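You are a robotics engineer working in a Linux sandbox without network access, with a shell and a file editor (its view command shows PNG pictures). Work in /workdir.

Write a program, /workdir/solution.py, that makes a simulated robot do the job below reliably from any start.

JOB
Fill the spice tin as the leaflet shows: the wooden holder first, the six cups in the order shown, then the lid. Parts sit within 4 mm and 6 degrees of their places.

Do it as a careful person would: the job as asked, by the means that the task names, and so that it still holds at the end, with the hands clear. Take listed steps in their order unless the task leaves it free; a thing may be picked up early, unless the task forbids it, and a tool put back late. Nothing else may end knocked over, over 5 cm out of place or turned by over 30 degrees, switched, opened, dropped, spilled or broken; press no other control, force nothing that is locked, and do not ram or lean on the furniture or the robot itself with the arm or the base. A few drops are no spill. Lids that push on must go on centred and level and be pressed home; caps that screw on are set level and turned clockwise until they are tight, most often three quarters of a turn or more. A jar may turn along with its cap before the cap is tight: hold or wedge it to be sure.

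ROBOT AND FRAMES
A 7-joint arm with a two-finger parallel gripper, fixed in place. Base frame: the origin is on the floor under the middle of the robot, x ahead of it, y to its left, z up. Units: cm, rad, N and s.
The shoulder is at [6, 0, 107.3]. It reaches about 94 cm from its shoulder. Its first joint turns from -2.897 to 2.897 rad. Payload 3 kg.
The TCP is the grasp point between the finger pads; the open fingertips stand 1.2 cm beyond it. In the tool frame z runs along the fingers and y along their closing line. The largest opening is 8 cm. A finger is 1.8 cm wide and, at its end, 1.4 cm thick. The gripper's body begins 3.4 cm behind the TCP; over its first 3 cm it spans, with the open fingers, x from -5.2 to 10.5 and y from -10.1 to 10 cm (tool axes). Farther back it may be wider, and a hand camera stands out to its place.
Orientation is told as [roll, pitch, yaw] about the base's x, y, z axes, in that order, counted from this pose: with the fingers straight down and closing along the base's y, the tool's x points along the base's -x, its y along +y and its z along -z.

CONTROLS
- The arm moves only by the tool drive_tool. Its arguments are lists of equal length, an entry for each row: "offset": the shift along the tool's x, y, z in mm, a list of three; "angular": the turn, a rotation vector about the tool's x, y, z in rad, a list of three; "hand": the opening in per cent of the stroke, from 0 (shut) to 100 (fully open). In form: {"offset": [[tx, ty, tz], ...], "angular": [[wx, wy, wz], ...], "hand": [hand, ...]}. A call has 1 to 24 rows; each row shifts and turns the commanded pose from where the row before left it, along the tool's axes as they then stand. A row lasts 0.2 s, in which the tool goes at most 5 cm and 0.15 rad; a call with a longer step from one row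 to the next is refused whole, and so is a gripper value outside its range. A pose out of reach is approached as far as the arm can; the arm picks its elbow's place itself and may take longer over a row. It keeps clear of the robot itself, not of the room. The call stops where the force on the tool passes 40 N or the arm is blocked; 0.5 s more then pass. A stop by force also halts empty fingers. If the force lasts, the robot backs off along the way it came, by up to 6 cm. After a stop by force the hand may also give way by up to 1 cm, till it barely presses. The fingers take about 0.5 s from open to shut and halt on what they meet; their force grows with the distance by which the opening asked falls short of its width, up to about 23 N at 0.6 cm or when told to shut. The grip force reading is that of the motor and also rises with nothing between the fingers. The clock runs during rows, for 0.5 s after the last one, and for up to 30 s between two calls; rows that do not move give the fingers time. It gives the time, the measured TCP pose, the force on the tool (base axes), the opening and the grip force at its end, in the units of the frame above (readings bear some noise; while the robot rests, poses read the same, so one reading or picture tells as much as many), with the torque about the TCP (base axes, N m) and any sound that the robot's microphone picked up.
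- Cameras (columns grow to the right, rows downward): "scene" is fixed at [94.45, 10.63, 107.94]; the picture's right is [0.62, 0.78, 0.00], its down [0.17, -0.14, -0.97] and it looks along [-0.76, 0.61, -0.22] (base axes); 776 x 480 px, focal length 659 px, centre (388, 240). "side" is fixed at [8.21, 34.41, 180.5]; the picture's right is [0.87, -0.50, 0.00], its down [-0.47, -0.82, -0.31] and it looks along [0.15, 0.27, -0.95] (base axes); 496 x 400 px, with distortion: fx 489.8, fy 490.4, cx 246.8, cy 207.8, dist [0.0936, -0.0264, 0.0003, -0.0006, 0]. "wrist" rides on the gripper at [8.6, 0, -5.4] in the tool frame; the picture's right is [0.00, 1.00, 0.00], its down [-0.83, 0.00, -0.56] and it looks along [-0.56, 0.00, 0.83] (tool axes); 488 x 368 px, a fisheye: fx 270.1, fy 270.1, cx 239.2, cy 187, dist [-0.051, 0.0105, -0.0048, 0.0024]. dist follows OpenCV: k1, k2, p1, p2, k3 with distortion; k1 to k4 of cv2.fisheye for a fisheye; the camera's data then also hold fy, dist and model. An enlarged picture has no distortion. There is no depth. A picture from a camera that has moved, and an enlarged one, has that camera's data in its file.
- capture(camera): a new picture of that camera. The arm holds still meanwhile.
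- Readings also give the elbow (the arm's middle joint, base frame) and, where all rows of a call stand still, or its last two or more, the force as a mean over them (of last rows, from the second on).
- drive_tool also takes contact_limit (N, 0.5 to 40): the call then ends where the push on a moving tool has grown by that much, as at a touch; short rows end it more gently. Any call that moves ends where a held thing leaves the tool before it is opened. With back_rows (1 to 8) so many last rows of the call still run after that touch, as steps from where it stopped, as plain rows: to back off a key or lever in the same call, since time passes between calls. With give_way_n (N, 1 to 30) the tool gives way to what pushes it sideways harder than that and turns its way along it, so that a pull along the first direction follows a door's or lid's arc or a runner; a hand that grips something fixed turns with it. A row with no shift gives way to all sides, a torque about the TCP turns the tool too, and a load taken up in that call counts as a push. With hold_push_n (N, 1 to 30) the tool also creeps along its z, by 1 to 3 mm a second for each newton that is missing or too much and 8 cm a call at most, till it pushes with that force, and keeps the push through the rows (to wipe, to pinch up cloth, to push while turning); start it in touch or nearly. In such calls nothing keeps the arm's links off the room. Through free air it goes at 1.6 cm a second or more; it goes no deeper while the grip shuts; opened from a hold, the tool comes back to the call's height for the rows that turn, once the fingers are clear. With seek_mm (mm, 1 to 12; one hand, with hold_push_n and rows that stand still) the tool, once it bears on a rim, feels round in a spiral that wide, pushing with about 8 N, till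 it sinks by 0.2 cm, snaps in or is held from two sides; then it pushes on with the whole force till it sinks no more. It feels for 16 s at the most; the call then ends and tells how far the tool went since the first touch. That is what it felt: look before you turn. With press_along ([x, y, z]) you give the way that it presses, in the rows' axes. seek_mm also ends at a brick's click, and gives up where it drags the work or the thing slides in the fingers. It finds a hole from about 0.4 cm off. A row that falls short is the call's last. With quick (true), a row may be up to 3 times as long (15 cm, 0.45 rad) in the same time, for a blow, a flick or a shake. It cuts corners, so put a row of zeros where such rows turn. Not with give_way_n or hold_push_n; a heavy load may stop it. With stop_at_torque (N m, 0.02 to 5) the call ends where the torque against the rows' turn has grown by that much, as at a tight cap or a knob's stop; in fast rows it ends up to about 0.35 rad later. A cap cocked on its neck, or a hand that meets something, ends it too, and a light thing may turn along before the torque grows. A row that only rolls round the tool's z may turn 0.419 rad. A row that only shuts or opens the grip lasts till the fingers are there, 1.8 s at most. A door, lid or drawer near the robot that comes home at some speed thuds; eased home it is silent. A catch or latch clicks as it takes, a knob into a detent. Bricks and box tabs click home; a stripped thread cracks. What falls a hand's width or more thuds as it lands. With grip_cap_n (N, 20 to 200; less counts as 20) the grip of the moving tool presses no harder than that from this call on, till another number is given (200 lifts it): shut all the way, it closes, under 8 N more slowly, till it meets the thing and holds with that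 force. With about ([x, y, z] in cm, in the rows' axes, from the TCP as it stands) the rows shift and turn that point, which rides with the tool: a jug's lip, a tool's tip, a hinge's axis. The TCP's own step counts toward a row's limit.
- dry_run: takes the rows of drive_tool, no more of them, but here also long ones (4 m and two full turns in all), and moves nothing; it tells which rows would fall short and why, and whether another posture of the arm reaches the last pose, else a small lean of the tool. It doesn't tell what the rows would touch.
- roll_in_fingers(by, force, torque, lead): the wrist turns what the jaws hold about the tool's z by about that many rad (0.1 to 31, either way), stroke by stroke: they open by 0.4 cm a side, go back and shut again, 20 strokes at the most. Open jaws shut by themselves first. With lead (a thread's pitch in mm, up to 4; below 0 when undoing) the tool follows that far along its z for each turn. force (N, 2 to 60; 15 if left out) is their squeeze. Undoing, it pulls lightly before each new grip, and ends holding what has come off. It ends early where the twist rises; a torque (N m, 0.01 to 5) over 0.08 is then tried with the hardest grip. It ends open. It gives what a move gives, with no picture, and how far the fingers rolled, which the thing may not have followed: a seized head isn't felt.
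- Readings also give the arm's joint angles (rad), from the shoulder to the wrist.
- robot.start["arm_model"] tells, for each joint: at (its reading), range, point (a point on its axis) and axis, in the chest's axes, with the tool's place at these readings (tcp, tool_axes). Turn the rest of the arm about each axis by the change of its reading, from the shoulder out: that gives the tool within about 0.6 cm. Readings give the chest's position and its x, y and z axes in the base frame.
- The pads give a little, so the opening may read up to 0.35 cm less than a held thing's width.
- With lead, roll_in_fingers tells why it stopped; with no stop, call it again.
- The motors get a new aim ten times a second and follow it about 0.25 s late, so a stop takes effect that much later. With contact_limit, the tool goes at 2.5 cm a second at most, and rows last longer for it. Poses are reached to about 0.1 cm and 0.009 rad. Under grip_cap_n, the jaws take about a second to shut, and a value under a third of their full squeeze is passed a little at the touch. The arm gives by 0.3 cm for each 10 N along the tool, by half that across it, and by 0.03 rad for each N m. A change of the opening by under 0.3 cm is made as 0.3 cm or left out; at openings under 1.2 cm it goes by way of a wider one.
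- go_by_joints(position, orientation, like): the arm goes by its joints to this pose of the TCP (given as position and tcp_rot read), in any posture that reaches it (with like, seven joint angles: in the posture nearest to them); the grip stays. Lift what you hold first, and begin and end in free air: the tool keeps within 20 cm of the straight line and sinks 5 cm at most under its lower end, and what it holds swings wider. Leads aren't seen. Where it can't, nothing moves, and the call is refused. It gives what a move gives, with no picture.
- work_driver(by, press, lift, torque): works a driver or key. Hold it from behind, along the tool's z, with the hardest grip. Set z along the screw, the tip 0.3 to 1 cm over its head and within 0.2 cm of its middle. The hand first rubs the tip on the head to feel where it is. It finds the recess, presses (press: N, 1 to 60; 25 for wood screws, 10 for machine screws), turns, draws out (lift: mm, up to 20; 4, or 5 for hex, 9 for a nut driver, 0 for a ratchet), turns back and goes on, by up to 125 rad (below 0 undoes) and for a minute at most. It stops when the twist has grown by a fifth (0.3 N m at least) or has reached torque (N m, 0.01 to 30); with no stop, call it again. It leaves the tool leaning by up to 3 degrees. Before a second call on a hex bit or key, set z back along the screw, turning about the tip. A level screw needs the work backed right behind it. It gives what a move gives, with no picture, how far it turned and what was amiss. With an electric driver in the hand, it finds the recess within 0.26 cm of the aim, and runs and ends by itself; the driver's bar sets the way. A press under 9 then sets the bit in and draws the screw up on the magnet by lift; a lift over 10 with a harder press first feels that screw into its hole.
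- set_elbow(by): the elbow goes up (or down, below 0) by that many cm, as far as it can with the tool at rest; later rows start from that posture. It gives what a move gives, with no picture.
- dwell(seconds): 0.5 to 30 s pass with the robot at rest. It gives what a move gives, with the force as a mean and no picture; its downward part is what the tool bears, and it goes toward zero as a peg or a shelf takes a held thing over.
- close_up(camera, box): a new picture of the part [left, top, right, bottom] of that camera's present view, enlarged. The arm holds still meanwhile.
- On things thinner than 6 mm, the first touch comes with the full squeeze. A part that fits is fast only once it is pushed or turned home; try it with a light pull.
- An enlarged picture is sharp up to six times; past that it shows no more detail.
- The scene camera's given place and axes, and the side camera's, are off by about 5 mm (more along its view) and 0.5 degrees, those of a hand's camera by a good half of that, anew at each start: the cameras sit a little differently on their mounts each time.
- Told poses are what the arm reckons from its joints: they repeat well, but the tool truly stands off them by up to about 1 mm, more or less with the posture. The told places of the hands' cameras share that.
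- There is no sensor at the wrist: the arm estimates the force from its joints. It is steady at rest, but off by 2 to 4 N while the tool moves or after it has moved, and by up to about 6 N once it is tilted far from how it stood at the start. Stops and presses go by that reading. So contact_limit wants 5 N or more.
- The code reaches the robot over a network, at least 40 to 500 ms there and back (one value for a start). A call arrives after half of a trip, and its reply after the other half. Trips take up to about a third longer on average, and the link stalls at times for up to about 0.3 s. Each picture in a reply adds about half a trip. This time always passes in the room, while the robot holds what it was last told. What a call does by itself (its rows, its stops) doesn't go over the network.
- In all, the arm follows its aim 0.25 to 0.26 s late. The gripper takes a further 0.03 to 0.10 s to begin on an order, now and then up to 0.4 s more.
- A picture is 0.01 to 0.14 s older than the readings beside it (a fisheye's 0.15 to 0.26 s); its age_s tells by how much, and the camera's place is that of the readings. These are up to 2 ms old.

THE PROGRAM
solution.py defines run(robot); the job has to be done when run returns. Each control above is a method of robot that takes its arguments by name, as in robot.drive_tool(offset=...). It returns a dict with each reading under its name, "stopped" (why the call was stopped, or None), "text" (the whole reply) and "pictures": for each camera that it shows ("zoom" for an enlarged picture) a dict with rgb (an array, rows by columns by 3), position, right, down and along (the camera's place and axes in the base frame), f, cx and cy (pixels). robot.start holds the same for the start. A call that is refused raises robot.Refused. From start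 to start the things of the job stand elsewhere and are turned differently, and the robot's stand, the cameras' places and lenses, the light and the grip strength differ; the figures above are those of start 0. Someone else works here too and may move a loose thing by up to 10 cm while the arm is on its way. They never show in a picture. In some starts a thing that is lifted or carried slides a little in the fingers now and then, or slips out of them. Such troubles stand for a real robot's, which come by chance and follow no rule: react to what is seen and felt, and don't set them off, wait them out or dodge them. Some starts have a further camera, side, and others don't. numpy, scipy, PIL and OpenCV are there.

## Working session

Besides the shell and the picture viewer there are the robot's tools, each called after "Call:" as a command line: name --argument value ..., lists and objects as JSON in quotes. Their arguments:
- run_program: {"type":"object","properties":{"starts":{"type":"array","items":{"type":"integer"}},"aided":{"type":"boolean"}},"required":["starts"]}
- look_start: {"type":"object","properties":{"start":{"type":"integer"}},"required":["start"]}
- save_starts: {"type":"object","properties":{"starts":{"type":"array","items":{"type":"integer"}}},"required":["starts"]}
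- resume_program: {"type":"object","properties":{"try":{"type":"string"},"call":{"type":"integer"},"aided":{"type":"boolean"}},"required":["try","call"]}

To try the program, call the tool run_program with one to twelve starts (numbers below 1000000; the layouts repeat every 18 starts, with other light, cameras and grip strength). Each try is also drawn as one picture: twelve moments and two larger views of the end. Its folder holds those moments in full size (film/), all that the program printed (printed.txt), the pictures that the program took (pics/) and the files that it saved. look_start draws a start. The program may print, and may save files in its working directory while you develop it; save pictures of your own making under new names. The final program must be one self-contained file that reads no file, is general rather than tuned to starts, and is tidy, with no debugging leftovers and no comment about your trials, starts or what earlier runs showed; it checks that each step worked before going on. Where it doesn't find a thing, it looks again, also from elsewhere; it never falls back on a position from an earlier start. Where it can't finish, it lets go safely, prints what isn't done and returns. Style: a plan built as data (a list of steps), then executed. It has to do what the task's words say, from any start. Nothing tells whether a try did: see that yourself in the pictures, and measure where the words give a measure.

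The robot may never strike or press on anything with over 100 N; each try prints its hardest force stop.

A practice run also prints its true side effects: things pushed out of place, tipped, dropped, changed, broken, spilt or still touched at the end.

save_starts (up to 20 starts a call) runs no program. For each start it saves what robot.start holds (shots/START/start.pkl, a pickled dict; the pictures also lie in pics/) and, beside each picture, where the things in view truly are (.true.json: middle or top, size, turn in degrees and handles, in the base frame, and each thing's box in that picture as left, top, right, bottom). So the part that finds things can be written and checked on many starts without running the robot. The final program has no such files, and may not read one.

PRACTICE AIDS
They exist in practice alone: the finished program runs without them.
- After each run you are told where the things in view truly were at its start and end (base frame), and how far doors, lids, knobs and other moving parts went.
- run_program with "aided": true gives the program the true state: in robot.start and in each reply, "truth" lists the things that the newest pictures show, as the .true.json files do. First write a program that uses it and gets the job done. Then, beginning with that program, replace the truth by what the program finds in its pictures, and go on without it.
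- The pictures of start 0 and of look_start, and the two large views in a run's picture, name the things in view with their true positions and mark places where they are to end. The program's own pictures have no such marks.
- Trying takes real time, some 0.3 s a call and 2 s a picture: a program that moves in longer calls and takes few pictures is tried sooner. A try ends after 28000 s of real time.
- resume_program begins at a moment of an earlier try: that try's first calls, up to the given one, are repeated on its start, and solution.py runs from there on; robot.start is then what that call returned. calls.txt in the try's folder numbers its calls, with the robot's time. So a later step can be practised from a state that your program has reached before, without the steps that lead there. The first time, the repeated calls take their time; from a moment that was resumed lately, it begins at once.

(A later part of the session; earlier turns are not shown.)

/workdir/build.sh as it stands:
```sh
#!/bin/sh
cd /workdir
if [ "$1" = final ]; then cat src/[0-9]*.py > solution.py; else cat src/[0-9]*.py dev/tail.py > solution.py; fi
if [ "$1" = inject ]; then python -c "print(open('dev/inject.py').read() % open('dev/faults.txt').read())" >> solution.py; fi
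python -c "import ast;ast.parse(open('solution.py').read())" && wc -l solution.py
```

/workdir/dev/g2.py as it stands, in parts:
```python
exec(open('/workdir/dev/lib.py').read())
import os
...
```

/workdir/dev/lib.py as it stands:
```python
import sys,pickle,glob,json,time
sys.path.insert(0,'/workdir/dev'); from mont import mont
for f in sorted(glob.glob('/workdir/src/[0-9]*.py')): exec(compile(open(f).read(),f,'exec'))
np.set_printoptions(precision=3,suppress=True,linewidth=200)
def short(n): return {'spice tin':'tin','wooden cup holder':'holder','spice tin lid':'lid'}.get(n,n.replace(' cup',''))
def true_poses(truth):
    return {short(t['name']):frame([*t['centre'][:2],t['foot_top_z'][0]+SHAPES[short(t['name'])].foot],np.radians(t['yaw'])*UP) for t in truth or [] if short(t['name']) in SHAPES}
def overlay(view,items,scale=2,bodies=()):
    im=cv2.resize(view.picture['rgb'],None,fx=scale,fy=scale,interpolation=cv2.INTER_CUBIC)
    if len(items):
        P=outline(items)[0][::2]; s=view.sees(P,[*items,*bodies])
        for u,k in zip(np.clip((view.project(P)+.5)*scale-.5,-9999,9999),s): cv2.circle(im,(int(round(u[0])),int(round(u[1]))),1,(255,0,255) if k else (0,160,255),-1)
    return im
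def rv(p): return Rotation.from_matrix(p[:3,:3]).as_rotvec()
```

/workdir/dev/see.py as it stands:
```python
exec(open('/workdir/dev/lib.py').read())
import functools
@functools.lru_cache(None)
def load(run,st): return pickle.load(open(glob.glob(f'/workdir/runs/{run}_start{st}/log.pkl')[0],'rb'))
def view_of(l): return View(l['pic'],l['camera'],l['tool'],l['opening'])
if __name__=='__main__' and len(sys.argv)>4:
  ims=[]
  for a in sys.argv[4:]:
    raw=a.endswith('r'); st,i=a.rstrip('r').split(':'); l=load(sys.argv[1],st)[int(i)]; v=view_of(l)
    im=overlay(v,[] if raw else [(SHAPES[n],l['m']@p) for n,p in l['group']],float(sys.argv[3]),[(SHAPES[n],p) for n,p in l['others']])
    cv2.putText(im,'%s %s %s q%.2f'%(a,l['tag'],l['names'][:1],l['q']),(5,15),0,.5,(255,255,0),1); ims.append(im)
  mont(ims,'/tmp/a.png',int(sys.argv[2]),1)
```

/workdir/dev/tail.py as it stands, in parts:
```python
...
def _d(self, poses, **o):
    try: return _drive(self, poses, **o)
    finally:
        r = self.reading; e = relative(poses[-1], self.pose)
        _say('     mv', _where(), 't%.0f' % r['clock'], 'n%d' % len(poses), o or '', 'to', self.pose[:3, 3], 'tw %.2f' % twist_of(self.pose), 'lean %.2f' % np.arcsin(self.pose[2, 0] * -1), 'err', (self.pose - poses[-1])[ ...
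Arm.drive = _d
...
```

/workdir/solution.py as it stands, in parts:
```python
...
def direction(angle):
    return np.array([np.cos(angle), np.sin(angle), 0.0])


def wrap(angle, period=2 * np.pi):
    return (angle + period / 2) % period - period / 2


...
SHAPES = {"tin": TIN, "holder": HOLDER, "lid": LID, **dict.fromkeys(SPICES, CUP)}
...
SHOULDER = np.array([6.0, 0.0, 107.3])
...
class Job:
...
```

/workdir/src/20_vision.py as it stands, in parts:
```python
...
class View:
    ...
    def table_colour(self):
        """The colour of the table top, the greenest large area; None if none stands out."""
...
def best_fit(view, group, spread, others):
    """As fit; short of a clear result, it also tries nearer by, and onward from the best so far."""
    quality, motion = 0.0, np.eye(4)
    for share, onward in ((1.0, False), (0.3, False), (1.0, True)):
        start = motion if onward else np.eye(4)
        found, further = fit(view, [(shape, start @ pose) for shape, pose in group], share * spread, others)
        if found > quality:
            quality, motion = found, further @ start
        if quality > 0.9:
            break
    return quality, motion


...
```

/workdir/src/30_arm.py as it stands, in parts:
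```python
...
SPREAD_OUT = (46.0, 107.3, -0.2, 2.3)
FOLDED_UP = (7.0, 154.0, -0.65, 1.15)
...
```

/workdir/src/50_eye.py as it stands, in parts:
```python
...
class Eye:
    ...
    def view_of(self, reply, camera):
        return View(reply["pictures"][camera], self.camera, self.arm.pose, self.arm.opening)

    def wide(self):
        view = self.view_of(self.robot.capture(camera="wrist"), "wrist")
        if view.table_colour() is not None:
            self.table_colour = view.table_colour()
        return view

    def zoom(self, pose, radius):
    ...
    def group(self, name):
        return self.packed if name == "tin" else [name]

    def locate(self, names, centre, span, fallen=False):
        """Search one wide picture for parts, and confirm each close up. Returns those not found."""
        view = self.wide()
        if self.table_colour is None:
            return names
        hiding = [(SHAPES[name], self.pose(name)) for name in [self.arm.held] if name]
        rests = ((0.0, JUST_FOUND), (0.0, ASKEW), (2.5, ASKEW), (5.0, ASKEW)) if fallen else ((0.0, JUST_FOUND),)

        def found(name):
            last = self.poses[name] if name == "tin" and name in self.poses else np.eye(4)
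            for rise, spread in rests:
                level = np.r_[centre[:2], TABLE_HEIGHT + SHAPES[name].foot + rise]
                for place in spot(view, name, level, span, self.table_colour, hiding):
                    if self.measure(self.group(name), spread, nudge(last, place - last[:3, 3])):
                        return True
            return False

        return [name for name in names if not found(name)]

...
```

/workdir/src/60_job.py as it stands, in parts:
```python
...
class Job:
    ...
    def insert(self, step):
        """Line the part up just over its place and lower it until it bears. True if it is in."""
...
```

```bash
cd /workdir && cat > /tmp/e.py <<'EOF'
import sys; sys.path.insert(0,'/workdir/dev'); from sub import sub
sub('src/50_eye.py',('''        view = self.view_of(self.robot.capture(camera="wrist"), "wrist")
        if view.table_colour() is not None:
            self.table_colour = view.table_colour()
        return view
''','''        return self.view_of(self.robot.capture(camera="wrist"), "wrist")
'''),
('''        view = self.wide()
        if self.table_colour is None:
''','''        view = self.wide()
        if view.table_colour() is not None:
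            self.table_colour = view.table_colour()
        if self.table_colour is None:
'''))
sub('dev/tail.py',("""'j7 %.2f' % r['joint angles'][6] if 'joint angles' in r else ''""","""'j3 %.2f j7 %.2f' % (r['joint angles'][2], r['joint angles'][6]) if 'joint angles' in r else '', 'SHORT' * ('out of reach' in r['text'])"""))
EOF
python /tmp/e.py && ./build.sh && cat dev/sum.py
```

```text
1141 solution.py
import sys,glob,re,numpy as np
np.set_printoptions(precision=2,suppress=True)
for f in sorted(sum((glob.glob(a+'/dev.txt') for a in sys.argv[1:]),[])):
    L=open(f).read().splitlines(); last=''
    n=sum(' mv lift' in l for l in L); fails=[l.split()[0]+' '+' '.join(l.split()[1:3])[:22]+' '+re.search(r'q \[.*?\]',l).group(0) for l in L if ' FAIL ' in l and 'survey' not in l and 'find' not in l]
    print(f[5:-8],'lifts',n,fails)
    for i,l in enumerate(L):
        if l.startswith('TROUBLE'):
            mv=[m for m in L[max(0,i-3):i] if ' mv ' in m][-1:] or ['']
            print('    ',l[8:60],'|',re.sub(r' tw .*?(stopped in row \d+|$)',r' \1',mv[0].strip())[:80])
```

Call:
run_program --starts '[52,57,214,249,226,240,205,300,301,302]'

```text
start 52: the program ran to its end; ended at 436 s after 294 calls; force stops 0; side effects: none; picture: runs/025_start52/film.png
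truly, at the start (base frame, cm): spice tin middle [8.9, 73.3, 76.6], turned -179.0 degrees; wooden cup holder middle [-16.8, 73.6, 76.1], turned 138.0 degrees; turmeric cup middle [20.4, 55.7, 76.1], turned 50.0 degrees; chilli cup middle [-14.1, 53.3, 76.1], turned 59.0 degrees; fennel cup middle [30.0, 51.9, 76.1], turned -132.0 degrees; cumin cup middle [-5.7, 53.3, 76.1], turned 76.0 degrees; mustard cup middle [2.6, 55.1, 76.1], turned 161.0 degrees; salt cup middle [-23.9, 52.6, 76.1], turned -108.0 degrees; spice tin lid middle [33.4, 71.5, 75.6], turned -179.0 degrees; idli plate middle [60.0, 59.0, 75.2], turned -160.0 degrees; spacer sleeve middle [72.5, 52.0, 75.1], turned 180.0 degrees
truly, at the end (base frame, cm): spice tin middle [8.9, 73.3, 76.6], turned -179.0 degrees; wooden cup holder middle [8.9, 73.4, 76.5], turned 127.0 degrees; turmeric cup middle [15.1, 74.2, 76.5], turned -33.0 degrees; chilli cup middle [11.4, 79.1, 76.5], turned 27.0 degrees; fennel cup middle [5.2, 78.3, 76.5], turned -70.0 degrees; cumin cup middle [2.7, 72.6, 76.5], turned 154.0 degrees; mustard cup middle [6.6, 67.6, 76.5], turned -47.0 degrees; salt cup middle [12.7, 68.6, 76.5], turned -111.0 degrees; spice tin lid middle [9.0, 73.3, 80.2], turned -156.0 degrees
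fennel: it does not sit in its place
mustard: it does not sit in its place
The tin is filled and its lid is on.

start 57: the program ran to its end; ended at 28 s after 23 calls; force stops 0; side effects: none; picture: runs/025_start57/film.png
truly, at the start (base frame, cm): spice tin middle [11.3, 74.0, 76.6], turned 165.0 degrees; wooden cup holder middle [-14.8, 73.1, 76.1], turned 94.0 degrees; turmeric cup middle [43.9, 56.9, 76.1], turned 35.0 degrees; chilli cup middle [-18.2, 56.2, 76.1], turned -28.0 degrees; fennel cup middle [25.5, 55.3, 76.1], turned -108.0 degrees; cumin cup middle [34.2, 51.3, 76.1], turned 161.0 degrees; mustard cup middle [17.1, 54.8, 76.1], turned 1.0 degrees; salt cup middle [-5.5, 56.1, 76.1], turned 89.0 degrees; spice tin lid middle [38.5, 74.9, 75.6], turned -176.0 degrees
truly, at the end (base frame, cm): spice tin middle [11.3, 74.0, 76.6], turned 165.0 degrees; wooden cup holder middle [-14.8, 73.1, 76.1], turned 94.0 degrees; turmeric cup middle [43.9, 56.9, 76.1], turned 35.0 degrees; chilli cup middle [-18.2, 56.2, 76.1], turned -28.0 degrees; fennel cup middle [25.5, 55.3, 76.1], turned -108.0 degrees; cumin cup middle [34.2, 51.3, 76.1], turned 161.0 degrees; mustard cup middle [17.1, 54.8, 76.1], turned 1.0 degrees; salt cup middle [-5.5, 56.1, 76.1], turned 89.0 degrees; spice tin lid middle [38.5, 74.9, 75.6], turned -176.0 degrees
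Stopped: the arm was stopped (None). Not done: holder, chilli, turmeric, cumin, fennel, salt, mustard, lid

start 214: the program ran to its end; ended at 29 s after 20 calls; force stops 0; side effects: none; picture: runs/025_start214/film.png
truly, at the start (base frame, cm): spice tin middle [8.9, 73.3, 76.6], turned -179.0 degrees; wooden cup holder middle [-16.8, 73.6, 76.1], turned 138.0 degrees; turmeric cup middle [20.4, 55.7, 76.1], turned 50.0 degrees; chilli cup middle [-14.1, 53.3, 76.1], turned 59.0 degrees; fennel cup middle [30.0, 52.0, 76.1], turned -132.0 degrees; cumin cup middle [-5.7, 53.3, 76.1], turned 76.0 degrees; mustard cup middle [2.6, 55.1, 76.1], turned 161.0 degrees; salt cup middle [-23.9, 52.6, 76.1], turned -108.0 degrees; spice tin lid middle [33.4, 71.5, 75.6], turned -179.0 degrees
truly, at the end (base frame, cm): spice tin middle [8.9, 73.3, 76.6], turned -179.0 degrees; wooden cup holder middle [-16.8, 73.6, 76.1], turned 138.0 degrees; turmeric cup middle [20.4, 55.7, 76.1], turned 50.0 degrees; chilli cup middle [-14.1, 53.3, 76.1], turned 59.0 degrees; fennel cup middle [30.0, 52.0, 76.1], turned -132.0 degrees; cumin cup middle [-5.7, 53.3, 76.1], turned 76.0 degrees; mustard cup middle [2.6, 55.1, 76.1], turned 161.0 degrees; salt cup middle [-23.9, 52.6, 76.1], turned -108.0 degrees; spice tin lid middle [33.4, 71.5, 75.6], turned -179.0 degrees
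Stopped: the arm was stopped (None). Not done: holder, chilli, turmeric, cumin, fennel, salt, mustard, lid

start 249: the program ran to its end; ended at 525 s after 284 calls; force stops 0; side effects: none; picture: runs/025_start249/film.png
truly, at the start (base frame, cm): spice tin middle [18.6, 69.6, 76.6], turned -179.0 degrees; wooden cup holder middle [-7.6, 70.1, 76.1], turned 1.0 degrees; turmeric cup middle [38.7, 49.8, 76.1], turned 44.0 degrees; chilli cup middle [-11.1, 52.7, 76.1], turned 180.0 degrees; fennel cup middle [48.1, 52.1, 76.1], turned -155.0 degrees; cumin cup middle [12.0, 49.4, 76.1], turned -59.0 degrees; mustard cup middle [22.0, 51.2, 76.1], turned -169.0 degrees; salt cup middle [1.6, 47.7, 76.1], turned -88.0 degrees; spice tin lid middle [42.8, 69.8, 75.6], turned 177.0 degrees
truly, at the end (base frame, cm): spice tin middle [18.6, 69.6, 76.6], turned -179.0 degrees; wooden cup holder middle [18.7, 69.7, 76.5], turned -1.0 degrees; turmeric cup middle [24.9, 69.6, 76.5], turned -21.0 degrees; chilli cup middle [21.8, 75.0, 76.5], turned 134.0 degrees; fennel cup middle [15.5, 75.0, 76.5], turned -85.0 degrees; cumin cup middle [12.5, 69.7, 76.5], turned 30.0 degrees; mustard cup middle [15.5, 64.4, 76.5], turned -5.0 degrees; salt cup middle [21.6, 64.3, 76.5], turned -74.0 degrees; spice tin lid middle [18.7, 69.7, 80.2], turned -159.0 degrees
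fennel: it does not sit in its place
The tin is filled and its lid is on.

start 226: the program ran to its end; ended at 442 s after 287 calls; force stops 0; side effects: none; picture: runs/025_start226/film.png
truly, at the start (base frame, cm): spice tin middle [21.0, 60.4, 76.6], turned 168.0 degrees; wooden cup holder middle [-5.4, 59.6, 76.1], turned -17.0 degrees; turmeric cup middle [23.9, 43.5, 76.1], turned 168.0 degrees; chilli cup middle [4.4, 43.1, 76.1], turned 98.0 degrees; fennel cup middle [45.8, 40.3, 76.1], turned -98.0 degrees; cumin cup middle [14.0, 42.9, 76.1], turned -110.0 degrees; mustard cup middle [32.7, 37.1, 76.1], turned 150.0 degrees; salt cup middle [4.8, 35.5, 76.1], turned -88.0 degrees; spice tin lid middle [50.8, 56.0, 75.6], turned 96.0 degrees
truly, at the end (base frame, cm): spice tin middle [21.0, 60.4, 76.6], turned 168.0 degrees; wooden cup holder middle [21.0, 60.6, 76.5], turned -64.0 degrees; turmeric cup middle [27.2, 60.1, 76.5], turned 89.0 degrees; chilli cup middle [24.4, 65.8, 76.5], turned 62.0 degrees; fennel cup middle [18.2, 66.1, 76.5], turned -27.0 degrees; cumin cup middle [14.8, 61.0, 76.5], turned -19.0 degrees; mustard cup middle [17.6, 55.5, 76.5], turned -29.0 degrees; salt cup middle [23.7, 55.0, 76.5], turned -78.0 degrees; spice tin lid middle [21.0, 60.4, 80.2], turned 132.0 degrees
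chilli: it is not between the fingers
The tin is filled and its lid is on.

start 240: the program ran to its end; ended at 498 s after 270 calls; force stops 0; side effects: none; picture: runs/025_start240/film.png
truly, at the start (base frame, cm): spice tin middle [13.3, 67.0, 76.6], turned 84.0 degrees; wooden cup holder middle [-13.3, 67.4, 76.1], turned -37.0 degrees; turmeric cup middle [31.2, 50.1, 76.1], turned 101.0 degrees; chilli cup middle [-14.5, 49.0, 76.1], turned 114.0 degrees; fennel cup middle [47.5, 51.5, 76.1], turned 1.0 degrees; cumin cup middle [14.2, 48.6, 76.1], turned -98.0 degrees; mustard cup middle [22.5, 48.5, 76.1], turned -56.0 degrees; salt cup middle [-3.5, 48.4, 76.1], turned 88.0 degrees; spice tin lid middle [40.7, 68.1, 75.6], turned 99.0 degrees
truly, at the end (base frame, cm): spice tin middle [13.3, 67.0, 76.6], turned 84.0 degrees; wooden cup holder middle [13.3, 67.1, 76.5], turned -56.0 degrees; turmeric cup middle [19.5, 67.5, 76.5], turned 25.0 degrees; chilli cup middle [16.1, 72.6, 76.5], turned 68.0 degrees; fennel cup middle [9.8, 72.2, 76.5], turned 74.0 degrees; cumin cup middle [7.1, 66.7, 76.5], turned 15.0 degrees; mustard cup middle [10.5, 61.4, 76.5], turned 118.0 degrees; salt cup middle [16.7, 62.0, 76.5], turned 101.0 degrees; spice tin lid middle [13.3, 67.1, 80.2], turned 122.0 degrees
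The tin is filled and its lid is on.

start 205: the program ran to its end; ended at 572 s after 327 calls; force stops 0; side effects: none; picture: runs/025_start205/film.png
truly, at the start (base frame, cm): spice tin middle [23.0, 66.5, 76.6], turned 180.0 degrees; wooden cup holder middle [0.6, 62.2, 76.1], turned 93.0 degrees; turmeric cup middle [36.2, 48.1, 76.1], turned 94.0 degrees; chilli cup middle [-3.6, 45.8, 76.1], turned 95.0 degrees; fennel cup middle [48.0, 48.4, 76.1], turned -133.0 degrees; cumin cup middle [19.8, 51.4, 76.1], turned 117.0 degrees; mustard cup middle [29.0, 50.3, 76.1], turned -172.0 degrees; salt cup middle [3.8, 45.2, 76.1], turned -169.0 degrees; spice tin lid middle [46.0, 68.1, 75.6], turned -173.0 degrees
truly, at the end (base frame, cm): spice tin middle [23.0, 66.5, 76.6], turned 180.0 degrees; wooden cup holder middle [22.9, 66.7, 76.5], turned 55.0 degrees; turmeric cup middle [29.1, 66.1, 76.5], turned 34.0 degrees; chilli cup middle [26.4, 71.9, 76.5], turned 60.0 degrees; fennel cup middle [20.3, 72.3, 76.5], turned -68.0 degrees; cumin cup middle [16.8, 67.1, 76.5], turned -144.0 degrees; mustard cup middle [19.4, 61.6, 76.5], turned -1.0 degrees; salt cup middle [25.6, 61.1, 76.5], turned -164.0 degrees; spice tin lid middle [23.0, 66.6, 80.2], turned -152.0 degrees
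chilli: it is not between the fingers
The tin is filled and its lid is on.

start 300: the program ran to its end; ended at 435 s after 286 calls; force stops 0; side effects: none; picture: runs/025_start300/film.png
truly, at the start (base frame, cm): spice tin middle [22.5, 62.6, 76.6], turned -90.0 degrees; wooden cup holder middle [-1.0, 64.5, 76.1], turned 9.0 degrees; turmeric cup middle [32.3, 44.0, 76.1], turned -105.0 degrees; chilli cup middle [-4.9, 48.0, 76.1], turned -48.0 degrees; fennel cup middle [51.8, 43.7, 76.1], turned 138.0 degrees; cumin cup middle [18.5, 41.9, 76.1], turned 70.0 degrees; mustard cup middle [40.7, 41.2, 76.1], turned 62.0 degrees; salt cup middle [4.4, 43.3, 76.1], turned -94.0 degrees; spice tin lid middle [44.8, 61.4, 75.6], turned -177.0 degrees
truly, at the end (base frame, cm): spice tin middle [22.5, 62.6, 76.6], turned -90.0 degrees; wooden cup holder middle [22.5, 62.6, 76.5], turned -5.0 degrees; turmeric cup middle [28.7, 62.1, 76.5], turned 180.0 degrees; chilli cup middle [26.1, 67.7, 76.5], turned -88.0 degrees; fennel cup middle [19.9, 68.3, 76.5], turned -152.0 degrees; cumin cup middle [16.4, 63.1, 76.5], turned 175.0 degrees; mustard cup middle [18.9, 57.6, 76.5], turned -114.0 degrees; salt cup middle [25.1, 57.0, 76.5], turned -79.0 degrees; spice tin lid middle [22.4, 62.7, 80.2], turned -153.0 degrees
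cumin: the arm was stopped (stopped in row 13: the force on the tool changed by as much as was asked; the commanded pose now lies on the row's line, as far along as the tool got)
The tin is filled and its lid is on.

start 301: the program ran to its end; ended at 472 s after 271 calls; force stops 0; side effects: none; picture: runs/025_start301/film.png
truly, at the start (base frame, cm): spice tin middle [54.2, 28.4, 76.6], turned -131.0 degrees; wooden cup holder middle [37.8, 44.6, 76.1], turned 48.0 degrees; turmeric cup middle [53.3, -0.8, 76.1], turned -59.0 degrees; chilli cup middle [21.5, 40.3, 76.1], turned -140.0 degrees; fennel cup middle [63.6, 0.0, 76.1], turned 142.0 degrees; cumin cup middle [35.2, 13.3, 76.1], turned -66.0 degrees; mustard cup middle [45.4, 10.2, 76.1], turned 143.0 degrees; salt cup middle [27.0, 30.2, 76.1], turned 29.0 degrees; spice tin lid middle [75.1, 13.4, 75.6], turned 113.0 degrees; leaflet middle [73.8, 50.1, 87.3], turned -46.0 degrees
truly, at the end (base frame, cm): spice tin middle [54.2, 28.4, 76.6], turned -131.0 degrees; wooden cup holder middle [54.2, 28.4, 76.5], turned 10.0 degrees; turmeric cup middle [58.2, 23.7, 76.5], turned -119.0 degrees; chilli cup middle [60.3, 29.5, 76.5], turned 165.0 degrees; fennel cup middle [56.3, 34.3, 76.5], turned -148.0 degrees; cumin cup middle [50.2, 33.2, 76.5], turned 34.0 degrees; mustard cup middle [48.1, 27.3, 76.5], turned -42.0 degrees; salt cup middle [52.0, 22.6, 76.5], turned 36.0 degrees; spice tin lid middle [54.2, 28.3, 80.2], turned 143.0 degrees
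The tin is filled and its lid is on.

start 302: the program ran to its end; ended at 438 s after 272 calls; force stops 0; side effects: none; picture: runs/025_start302/film.png
truly, at the start (base frame, cm): spice tin middle [29.9, 65.5, 76.6], turned -174.0 degrees; wooden cup holder middle [4.6, 65.5, 76.1], turned -170.0 degrees; turmeric cup middle [47.0, 47.6, 76.1], turned -168.0 degrees; chilli cup middle [-0.4, 45.6, 76.1], turned -154.0 degrees; fennel cup middle [32.7, 40.0, 76.1], turned -81.0 degrees; cumin cup middle [45.2, 38.9, 76.1], turned 5.0 degrees; mustard cup middle [32.7, 48.9, 76.1], turned 30.0 degrees; salt cup middle [18.0, 45.5, 76.1], turned -139.0 degrees; spice tin lid middle [56.6, 64.4, 75.6], turned -83.0 degrees
truly, at the end (base frame, cm): spice tin middle [29.9, 65.5, 76.6], turned -174.0 degrees; wooden cup holder middle [29.8, 65.7, 76.5], turned 170.0 degrees; turmeric cup middle [36.0, 64.7, 76.5], turned 121.0 degrees; chilli cup middle [33.9, 70.4, 76.5], turned 166.0 degrees; fennel cup middle [27.8, 71.6, 76.5], turned -26.0 degrees; cumin cup middle [23.6, 66.8, 76.5], turned 124.0 degrees; mustard cup middle [25.8, 61.0, 76.5], turned -160.0 degrees; salt cup middle [31.9, 59.9, 76.5], turned -119.0 degrees; spice tin lid middle [29.8, 65.4, 80.2], turned -58.0 degrees
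The tin is filled and its lid is on.
```

```bash
cd /workdir && for s in 57 214; do grep " mv " runs/025_start$s/dev.txt | cut -c1-200; grep -v capture runs/025_start$s/calls.txt | grep -v close_up | head -12 | tr '\n' ';'; echo; done; python dev/sum.py 'runs/025*' | cut -c1-220; grep -c SHORT runs/025*/dev.txt | tr '\n' ' '; grep -B3 "TROUBLE it does not sit" runs/025_start{52,249}/dev.txt | cut -c1-190
```

```text
     mv survey t10 n26  to [-10.67  42.86 107.22] tw -0.00 lean -0.07 err [-26.18  -2.15  -0.08] 0.580 F [-0.9 -0.7  1.4] op 8.0 j3 1.18 j7 -0.81 SHORT  
     mv survey t22 n21  to [  0.9   45.72 107.25] tw 0.00 lean -0.08 err [-36.73  12.32  -0.05] 0.870 F [-0.3 -0.3  0.7] op 8.0 j3 1.09 j7 -0.92 SHORT  
     mv calibrate t26 n14  to [  2.82  47.28 104.51] tw 0.00 lean -0.03 err [-14.31  -7.96  17.48] 0.427 F [-1.1 -0.6  0.9] op 8.0 j3 1.15 j7 -0.89 SHORT  
     mv withdraw/free_hand t27 n2  to [  2.77  47.28 104.5 ] tw 0.00 lean -0.03 err [-0.05  0.   -0.01] 0.002 F [-0.9 -0.5  0.9] op 8.0 j3 1.15 j7 -0.89   
     mv withdraw t28 n8  to [  2.89  47.23 104.49] tw 0.00 lean -0.03 err [-12.62   2.22  -2.81] 0.292 F [-0.5 -1.2  0.9] op 8.0 j3 1.15 j7 -0.90 SHORT  
1 4.0 s go_by_joints;2 10.3 s drive_tool;14 21.5 s drive_tool;19 26.1 s drive_tool;20 27.1 s drive_tool;21 27.9 s drive_tool;
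     mv survey t11 n25  to [-11.4   42.58 107.4 ] tw 0.00 lean -0.06 err [-24.69  -2.84   0.1 ] 0.554 F [1.2 0.1 0. ] op 8.0 j3 1.18 j7 -0.81 SHORT  
     mv survey t22 n20  to [  1.57  45.73 107.39] tw 0.00 lean -0.08 err [-34.38  10.82   0.09] 0.807 F [ 1.1  0.  -0.9] op 8.0 j3 1.09 j7 -0.92 SHORT  
     mv calibrate t27 n12  to [-1.62 49.55 97.68] tw -0.00 lean 0.10 err [ 3.94 -3.78 10.25] 0.211 F [-0.7  0.1 -0.8] op 8.0 j3 1.28 j7 -0.87 SHORT  
     mv withdraw/free_hand t28 n2  to [-1.63 49.53 97.71] tw -0.00 lean 0.10 err [-0.01 -0.02  0.03] 0.002 F [-1.2  0.6 -1.4] op 8.0 j3 1.28 j7 -0.87   
     mv withdraw t29 n10  to [  4.12  48.5  101.28] tw 0.00 lean 0.02 err [-9.17  3.08 -6.02] 0.242 F [ 1.5  2.  -0.7] op 8.0 j3 1.23 j7 -0.88 SHORT  
1 4.3 s go_by_joints;2 11.0 s drive_tool;12 22.1 s drive_tool;16 26.6 s drive_tool;17 27.8 s drive_tool;18 29.3 s drive_tool;
025_start205 lifts 8 ['#51 pick chil q [0.03, 0.02, 0.05]']
     it is not between the fingers | mv pick t169 n17 {'contact_limit': 7} to [-3.67 45.81 78.11] 
025_start214 lifts 0 []
025_start226 lifts 8 ['#28 pick chil q [0.04, 0.04, 0.03]']
     it is not between the fingers | mv pick t103 n17 {'contact_limit': 7} to [ 4.35 43.05 78.06] 
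025_start240 lifts 8 []
025_start249 lifts 8 []
     it does not sit in its place | mv let_go t323 n2  to [15.28 75.5  88.64] 
025_start300 lifts 8 []
     the arm was stopped (stopped in row 13: the force on | mv pick t185 n17 {'contact_limit': 7} to [18.44 42.03 79.42] stopped in row 13: 
025_start301 lifts 8 []
025_start302 lifts 8 []
025_start52 lifts 8 []
     it does not sit in its place | mv let_go t262 n2  to [ 4.94 78.69 88.56] 
     it does not sit in its place | mv let_go t362 n2  to [ 6.41 67.15 88.57] 
025_start57 lifts 0 []
runs/025_start205/dev.txt:0 runs/025_start214/dev.txt:4 runs/025_start226/dev.txt:0 runs/025_start240/dev.txt:0 runs/025_start249/dev.txt:0 runs/025_start300/dev.txt:0 runs/025_start301/dev.txt:0 runs/025_start302/dev.txt:0 runs/025_start52/dev.txt:0 runs/025_start57/dev.txt:4 runs/025_start52/dev.txt-     mv let_go t262 n2  to [ 4.94 78.69 88.56] tw 0.65 lean 0.05 err [ 0.02 -0.02 -0.05] 0.000 F [1.2 1.1 0.7] op 7.96 j3 0.20 j7 -0.59   
runs/025_start52/dev.txt-#69 check fenn OK q [1.0] at [ 5.23 78.28 78.62] d [ 0.04 -0.03  0.08] tilt [-0.1  0. ] yaw 0.0 f1237
runs/025_start52/dev.txt-#70 check tin+hold+chil+turm+cumi OK q [0.68, 0.69, 0.69] at [ 8.98 73.28 78.75] d [ 0.04 -0.05 -0.36] tilt [-0.  0.] yaw -0.1 f270
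runs/025_start52/dev.txt:TROUBLE it does not sit in its place
--
runs/025_start52/dev.txt-     mv let_go t362 n2  to [ 6.41 67.15 88.57] tw 2.75 lean 0.00 err [-0.    0.01  0.02] 0.000 F [-1.4  1.1 -0.8] op 8.0 j3 0.61 j7 -2.47   
runs/025_start52/dev.txt-#98 check must OK q [1.0] at [ 6.65 67.61 78.61] d [0.02 0.01 0.14] tilt [-0.1 -0.1] yaw 0.0 f1269
runs/025_start52/dev.txt-#99 check tin+hold+chil+turm+cumi+fenn+salt OK q [0.77, 0.78, 0.76] at [ 8.88 73.36 78.88] d [-0.05 -0.02 -0.19] tilt [0. 0.] yaw -1.2 f270
runs/025_start52/dev.txt:TROUBLE it does not sit in its place
--
runs/025_start249/dev.txt-     mv let_go t323 n2  to [15.28 75.5  88.64] tw 0.64 lean -0.00 err [-0.03 -0.03  0.01] 0.002 F [ 0.   0.1 -1.3] op 7.99 j3 0.12 j7 -0.59   
runs/025_start249/dev.txt-#69 check fenn OK q [1.0] at [15.56 74.97 78.62] d [ 0.   -0.03  0.13] tilt [-0.1 -0. ] yaw 0.0 f1269
runs/025_start249/dev.txt-#70 check tin+hold+chil+turm+cumi OK q [0.66, 0.69, 0.69] at [18.59 69.64 78.75] d [ 0.    0.02 -0.34] tilt [-0.  0.] yaw -0.3 f270
runs/025_start249/dev.txt:TROUBLE it does not sit in its place
```

```bash
cd /workdir && grep -B5 -A12 "TROUBLE the arm" runs/025_start300/dev.txt | grep "^#\|TROUBLE" | cut -c1-170; python dev/see.py 025 2 1.5 52:70 52:70r 249:70 52:99; grep -h "^#.* tin" runs/025_start{52,249,300,301}/dev.txt | awk '{print $2,$3}' FS=' ' | head -0; python - <<'EOF'
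import re,glob,numpy as np,collections
Q=collections.defaultdict(list)
for f in glob.glob('/workdir/runs/025*/dev.txt')+glob.glob('/workdir/runs/012*/dev.txt'):
    for l in open(f):
        m=re.match(r'#\d+ (\S+) (\S+) OK q \[(.*?)\] at \[(.*?)\] d \[(.*?)\]',l)
        if m and ('+' in m.group(2) or m.group(2) in('tin','hold','lid')):
            Q[m.group(1),m.group(2)[:4].rstrip('+')+'+'*('+' in m.group(2))].append([max(map(float,m.group(3).split(','))),*map(float,m.group(5).split())])
for k,v in sorted(Q.items()):
    v=np.array(v); print(k,len(v),'q',np.percentile(v[:,0],[0,5,50]).round(2),'|d|max',np.abs(v[:,1:]).max(0).round(2),'p90',np.percentile(np.abs(v[:,1:]),90,axis=0).round(2))
EOF
```

```text
#48 check tin+hold+chil OK q [0.95] at [22.56 62.66 79.05] d [ 0.05  0.01 -0.06] tilt [-0. -0.] yaw -0.1 f270
#49 pick cumi OK q [0.99] at [18.51 41.94 78.21] d [-0.42 -0.15 -0.13] tilt [-0. -0.] yaw 0.0 f1036 inhand [0.26 0.34 8.09]
TROUBLE the arm was stopped (stopped in row 13: the force on the tool changed by as much as was asked; the commanded pose now lies on the row's line, as far along as the 
#50 find WIDE
#51 find tin+hold+chil+turm OK q [0.97] at [22.52 62.71 79.08] d [-0.03  0.05 -0.02] tilt [-0. -0.] yaw -0.1 f406
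#52  tin OK q [0.98] at [22.52 62.7  79.07] d [-0.   -0.01 -0.01] tilt [-0. -0.] yaw 0.0 f444
#53 find WIDE
#54 find cumi OK q [1.0] at [25.3  40.17 78.16] d [ 0.04  0.03 -0.04] tilt [-0. -0.] yaw 0.0 f1484
('bring', 'hold') 20 q [0.92 0.93 0.97] |d|max [0. 0. 0.] p90 [0. 0. 0.]
('bring', 'lid') 20 q [0.83 0.83 0.88] |d|max [0.06 0.01 0.04] p90 [0.04 0.01 0.02]
('bring', 'tin') 20 q [0.71 0.76 0.88] |d|max [0.17 0.11 0.15] p90 [0.16 0.1  0.13]
('bring', 'tin+') 140 q [0.75 0.81 0.92] |d|max [0.14 0.13 0.14] p90 [0.08 0.09 0.09]
('check', 'hold') 20 q [0.92 0.95 0.97] |d|max [0.05 0.06 0.1 ] p90 [0.04 0.04 0.08]
('check', 'lid') 20 q [0.84 0.87 0.92] |d|max [0.11 0.1  0.11] p90 [0.05 0.05 0.06]
('check', 'tin') 20 q [0.83 0.84 0.87] |d|max [0.07 0.08 0.08] p90 [0.05 0.03 0.07]
('check', 'tin+') 123 q [0.69 0.82 0.94] |d|max [0.08 0.13 0.36] p90 [0.06 0.07 0.06]
('find', 'lid') 1 q [0.88 0.88 0.88] |d|max [0.59 1.48 2.53] p90 [0.59 1.48 2.53]
('find', 'tin') 20 q [0.95 0.95 0.99] |d|max [0.17 0.23 0.27] p90 [0.13 0.14 0.13]
('find', 'tin+') 34 q [0.83 0.89 0.98] |d|max [0.21 0.36 0.32] p90 [0.16 0.22 0.16]
('find/survey', 'lid') 1 q [0.84 0.84 0.84] |d|max [0.11 0.28 0.21] p90 [0.11 0.28 0.21]
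('insert', 'hold') 60 q [0.82 0.88 0.92] |d|max [0.01 0.02 0.06] p90 [0.01 0.01 0.05]
('insert', 'hold+') 100 q [0.77 0.85 0.94] |d|max [0.08 0.09 0.05] p90 [0.02 0.07 0.03]
('insert', 'lid') 40 q [0.72 0.77 0.89] |d|max [0.09 0.03 0.05] p90 [0.04 0.02 0.03]
('insert', 'tin+') 120 q [0.7  0.8  0.88] |d|max [0.1  0.09 0.14] p90 [0.05 0.05 0.07]
('lift', 'hold') 20 q [0.93 0.93 0.96] |d|max [0.09 0.05 0.03] p90 [0.06 0.03 0.02]
('lift', 'lid') 21 q [0.84 0.85 0.91] |d|max [0.12 0.09 0.05] p90 [0.06 0.05 0.04]
('pick', 'hold') 41 q [0.97 0.97 1.  ] |d|max [0.51 0.54 0.89] p90 [0.4  0.24 0.47]
('pick', 'lid') 42 q [0.72 0.76 0.84] |d|max [0.59 0.38 0.73] p90 [0.38 0.22 0.34]
('review/find', 'tin+') 20 q [0.83 0.83 0.96] |d|max [0.19 0.34 0.32] p90 [0.14 0.27 0.16]
('survey', 'hold') 22 q [0.98 0.98 0.99] |d|max [0.96 1.13 0.84] p90 [0.71 0.9  0.74]
('survey', 'lid') 21 q [0.77 0.78 0.84] |d|max [0.97 0.7  0.74] p90 [0.6  0.56 0.64]
('survey', 'tin') 22 q [0.85 0.87 0.93] |d|max [0.49 0.93 0.98] p90 [0.42 0.81 0.85]
```

View /tmp/a.png

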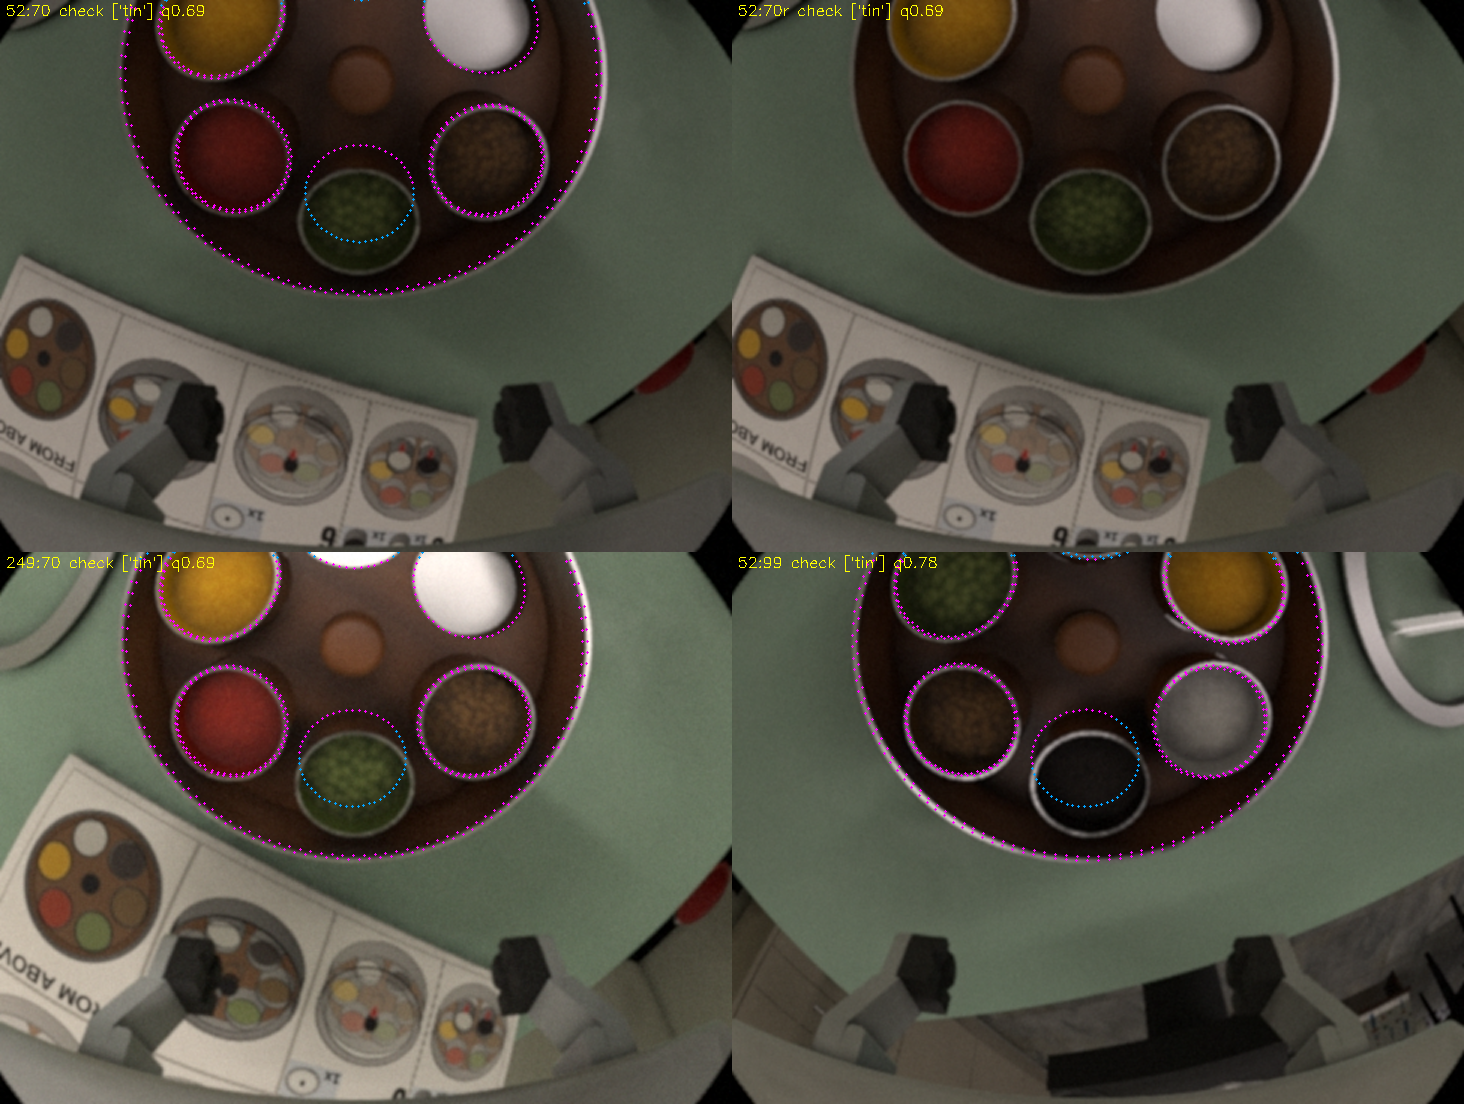

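```bash
cd /workdir && cat > /tmp/e.py <<'EOF'
import sys; sys.path.insert(0,'/workdir/dev'); from sub import sub
sub('src/20_vision.py',("((1.0, False), (0.3, False), (1.0, True))","((1.0, False), (0.3, False), (0.08, False), (1.0, True))"))
EOF
python /tmp/e.py; cat > /tmp/x.py <<'EOF'
exec(open('/workdir/dev/see.py').read().split("if __name__")[0])
for st,i in ((52,70),(249,70),(52,99)):
    l=load('025',st)[i]; v=view_of(l); g=[(SHAPES[n],p) for n,p in l['group']]; o=[(SHAPES[n],p) for n,p in l['others']]
    for k in range(3):
        q,m=best_fit(v,g,np.array(l['spread']),o); print(st,i,round(q,2),(m@g[0][1]-g[0][1])[:3,3])
EOF
python /tmp/x.py
./build.sh final && cat >> solution.py <<'EOF'

def run(robot):
    np.set_printoptions(precision=2, suppress=True, linewidth=200)
    job = Job(robot); arm = job.arm; out = open('tour.txt', 'w')
    def joints(a, posture, twist=0.0):
        r, z, j2, j4 = posture; j1 = min(a, 2.7)
        try:
            arm.reading = robot.go_by_joints(position=[*(SHOULDER + r * direction(a))[:2].tolist(), z], orientation=[0, 0, wrap(a + twist)], like=[j1, j2, a - j1, j4, 0, np.pi - j2 - j4, -twist]); arm.aim = arm.pose
            return '%s' % np.array(arm.reading['joint angles'])[[0, 2]]
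        except robot.Refused as e: return 'REFUSED'
    for a, tw in ((2.8, 0), (3.0, 0), (3.2, 0), (2.8, 1.57), (3.0, 1.57), (3.0, -1.57)):
        for k in range(3):
            b = a + 0.02 * k
            print(a, tw, joints(b, SPREAD_OUT, tw), joints(b, FOLDED_UP, tw), joints(1.0 + 0.3 * k, FOLDED_UP, tw), joints(1.0 + 0.3 * k, SPREAD_OUT), '| back', joints(1.4, FOLDED_UP), joints(3.1, FOLDED_UP), joints(3.1, SPREAD_OUT), joints(2.7, SPREAD_OUT), file=out, flush=True)
EOF
```

```text
52 70 0.87 [-0.013 -0.062 -0.028]
52 70 0.88 [ 0.028 -0.102 -0.027]
52 70 0.87 [-0.01  -0.064 -0.028]
249 70 0.85 [ 0.02  -0.032 -0.031]
249 70 0.85 [ 0.02  -0.032 -0.032]
249 70 0.85 [ 0.017 -0.032 -0.028]
52 99 0.78 [-0.059 -0.006 -0.201]
52 99 0.78 [ 0.012 -0.016 -0.066]
52 99 0.77 [-0.066 -0.009 -0.197]
1083 solution.py
```

Call:
run_program --starts '[214]' --aided true

```text
start 214: the program ran to its end; ended at 412 s after 144 calls; force stops 1, the hardest at 40 N; side effects: none; picture: runs/026_start214/film.png
truly, at the start (base frame, cm): spice tin middle [8.9, 73.3, 76.6], turned -179.0 degrees; wooden cup holder middle [-16.8, 73.6, 76.1], turned 138.0 degrees; turmeric cup middle [20.4, 55.7, 76.1], turned 50.0 degrees; chilli cup middle [-14.1, 53.3, 76.1], turned 59.0 degrees; fennel cup middle [30.0, 52.0, 76.1], turned -132.0 degrees; cumin cup middle [-5.7, 53.3, 76.1], turned 76.0 degrees; mustard cup middle [2.6, 55.1, 76.1], turned 161.0 degrees; salt cup middle [-23.9, 52.6, 76.1], turned -108.0 degrees; spice tin lid middle [33.4, 71.5, 75.6], turned -179.0 degrees
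truly, at the end (base frame, cm): spice tin middle [8.9, 73.3, 76.6], turned -179.0 degrees; wooden cup holder middle [-16.8, 73.6, 76.1], turned 138.0 degrees; turmeric cup middle [20.4, 55.7, 76.1], turned 50.0 degrees; chilli cup middle [-14.1, 53.3, 76.1], turned 59.0 degrees; fennel cup middle [30.0, 52.0, 76.1], turned -132.0 degrees; cumin cup middle [-5.7, 53.3, 76.1], turned 76.0 degrees; mustard cup middle [2.6, 55.1, 76.1], turned 161.0 degrees; salt cup middle [-23.9, 52.6, 76.1], turned -108.0 degrees; spice tin lid middle [33.4, 71.5, 75.6], turned -179.0 degrees
```

```bash
cd /workdir && cat $(ls -d runs/*_start214 | tail -1)/tour.txt
```

```text
2.8 0 [2.62 0.17] [2.57 0.03] [1. 0.] [0.94 0.06] | back [1.35 0.01] [2.45 0.07] [2.64 0.43] [2.62 0.07]
2.8 0 [2.67 0.15] [2.62 0.13] [1.29 0.  ] [1.25 0.04] | back [1.34 0.01] [2.46 0.07] [2.64 0.44] [2.62 0.07]
2.8 0 [2.67 0.16] [2.58 0.03] [1.55 0.  ] [1.55 0.04] | back [1.32 0.01] [2.46 0.07] [2.64 0.43] [2.62 0.08]
3.0 0 [2.64 0.34] [2.63 0.04] [ 1.01 -0.  ] [0.95 0.05] | back [1.35 0.01] [2.46 0.07] [2.65 0.42] [2.62 0.08]
3.0 0 [2.64 0.36] [2.67 0.04] [1.29 0.  ] [1.26 0.04] | back [1.33 0.01] [2.45 0.07] REFUSED [2.6  0.09]
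3.0 0 [2.65 0.37] [2.65 0.04] [1.55 0.01] [1.56 0.04] | back [1.33 0.01] [2.45 0.07] [2.64 0.43] [2.62 0.07]
3.2 0 [2.58 0.58] [2.48 0.08] [ 1.01 -0.  ] [0.95 0.05] | back [1.34 0.01] [2.45 0.07] [2.54 0.18] [2.61 0.08]
3.2 0 [2.56 0.62] [2.51 0.08] [ 1.29 -0.  ] [1.27 0.03] | back [1.35 0.01] [2.45 0.07] [2.65 0.43] [2.62 0.08]
3.2 0 [2.52 0.67] [2.5  0.08] [1.54 0.  ] [1.56 0.04] | back [1.33 0.01] [2.45 0.07] [2.65 0.42] [2.62 0.08]
2.8 1.57 [2.64 0.15] [2.63 0.02] [ 1.01 -0.  ] [0.95 0.05] | back [1.35 0.  ] [2.45 0.07] [2.64 0.43] [2.62 0.08]
2.8 1.57 [2.64 0.17] [2.63 0.02] [1.29 0.  ] [1.25 0.04] | back [1.33 0.01] [2.45 0.07] [2.64 0.43] [2.62 0.08]
2.8 1.57 [2.67 0.16] [2.61 0.03] [ 1.58 -0.  ] [1.58 0.02] | back [1.34 0.01] [2.45 0.07] [2.64 0.43] [2.61 0.09]
3.0 1.57 [2.52 0.45] [2.59 0.05] [ 1.01 -0.  ] [0.95 0.04] | back [1.35 0.01] [2.45 0.07] [2.64 0.43] [2.62 0.08]
3.0 1.57 [2.67 0.33] [2.66 0.04] [ 1.3 -0. ] [1.27 0.03] | back [1.33 0.01] [2.45 0.07] [2.64 0.43] [2.62 0.08]
3.0 1.57 [2.68 0.34] [2.69 0.04] [1.59 0.  ] [1.57 0.03] | back [1.33 0.01] [2.45 0.07] [2.64 0.43] [2.62 0.08]
3.0 -1.57 [2.57 0.41] [2.56 0.06] [ 1. -0.] [ 1.01 -0.01] | back [1.34 0.01] [2.46 0.07] [2.63 0.44] [2.62 0.08]
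3.0 -1.57 [2.57 0.43] [2.56 0.06] [1.21 0.01] [1.3 0. ] | back [1.35 0.01] [2.46 0.07] [2.65 0.42] [2.62 0.08]
3.0 -1.57 [2.53 0.48] [2.54 0.06] [1.5  0.01] [1.58 0.02] | back [1.35 0.01] [2.45 0.07] [2.64 0.43] [2.63 0.07]
```

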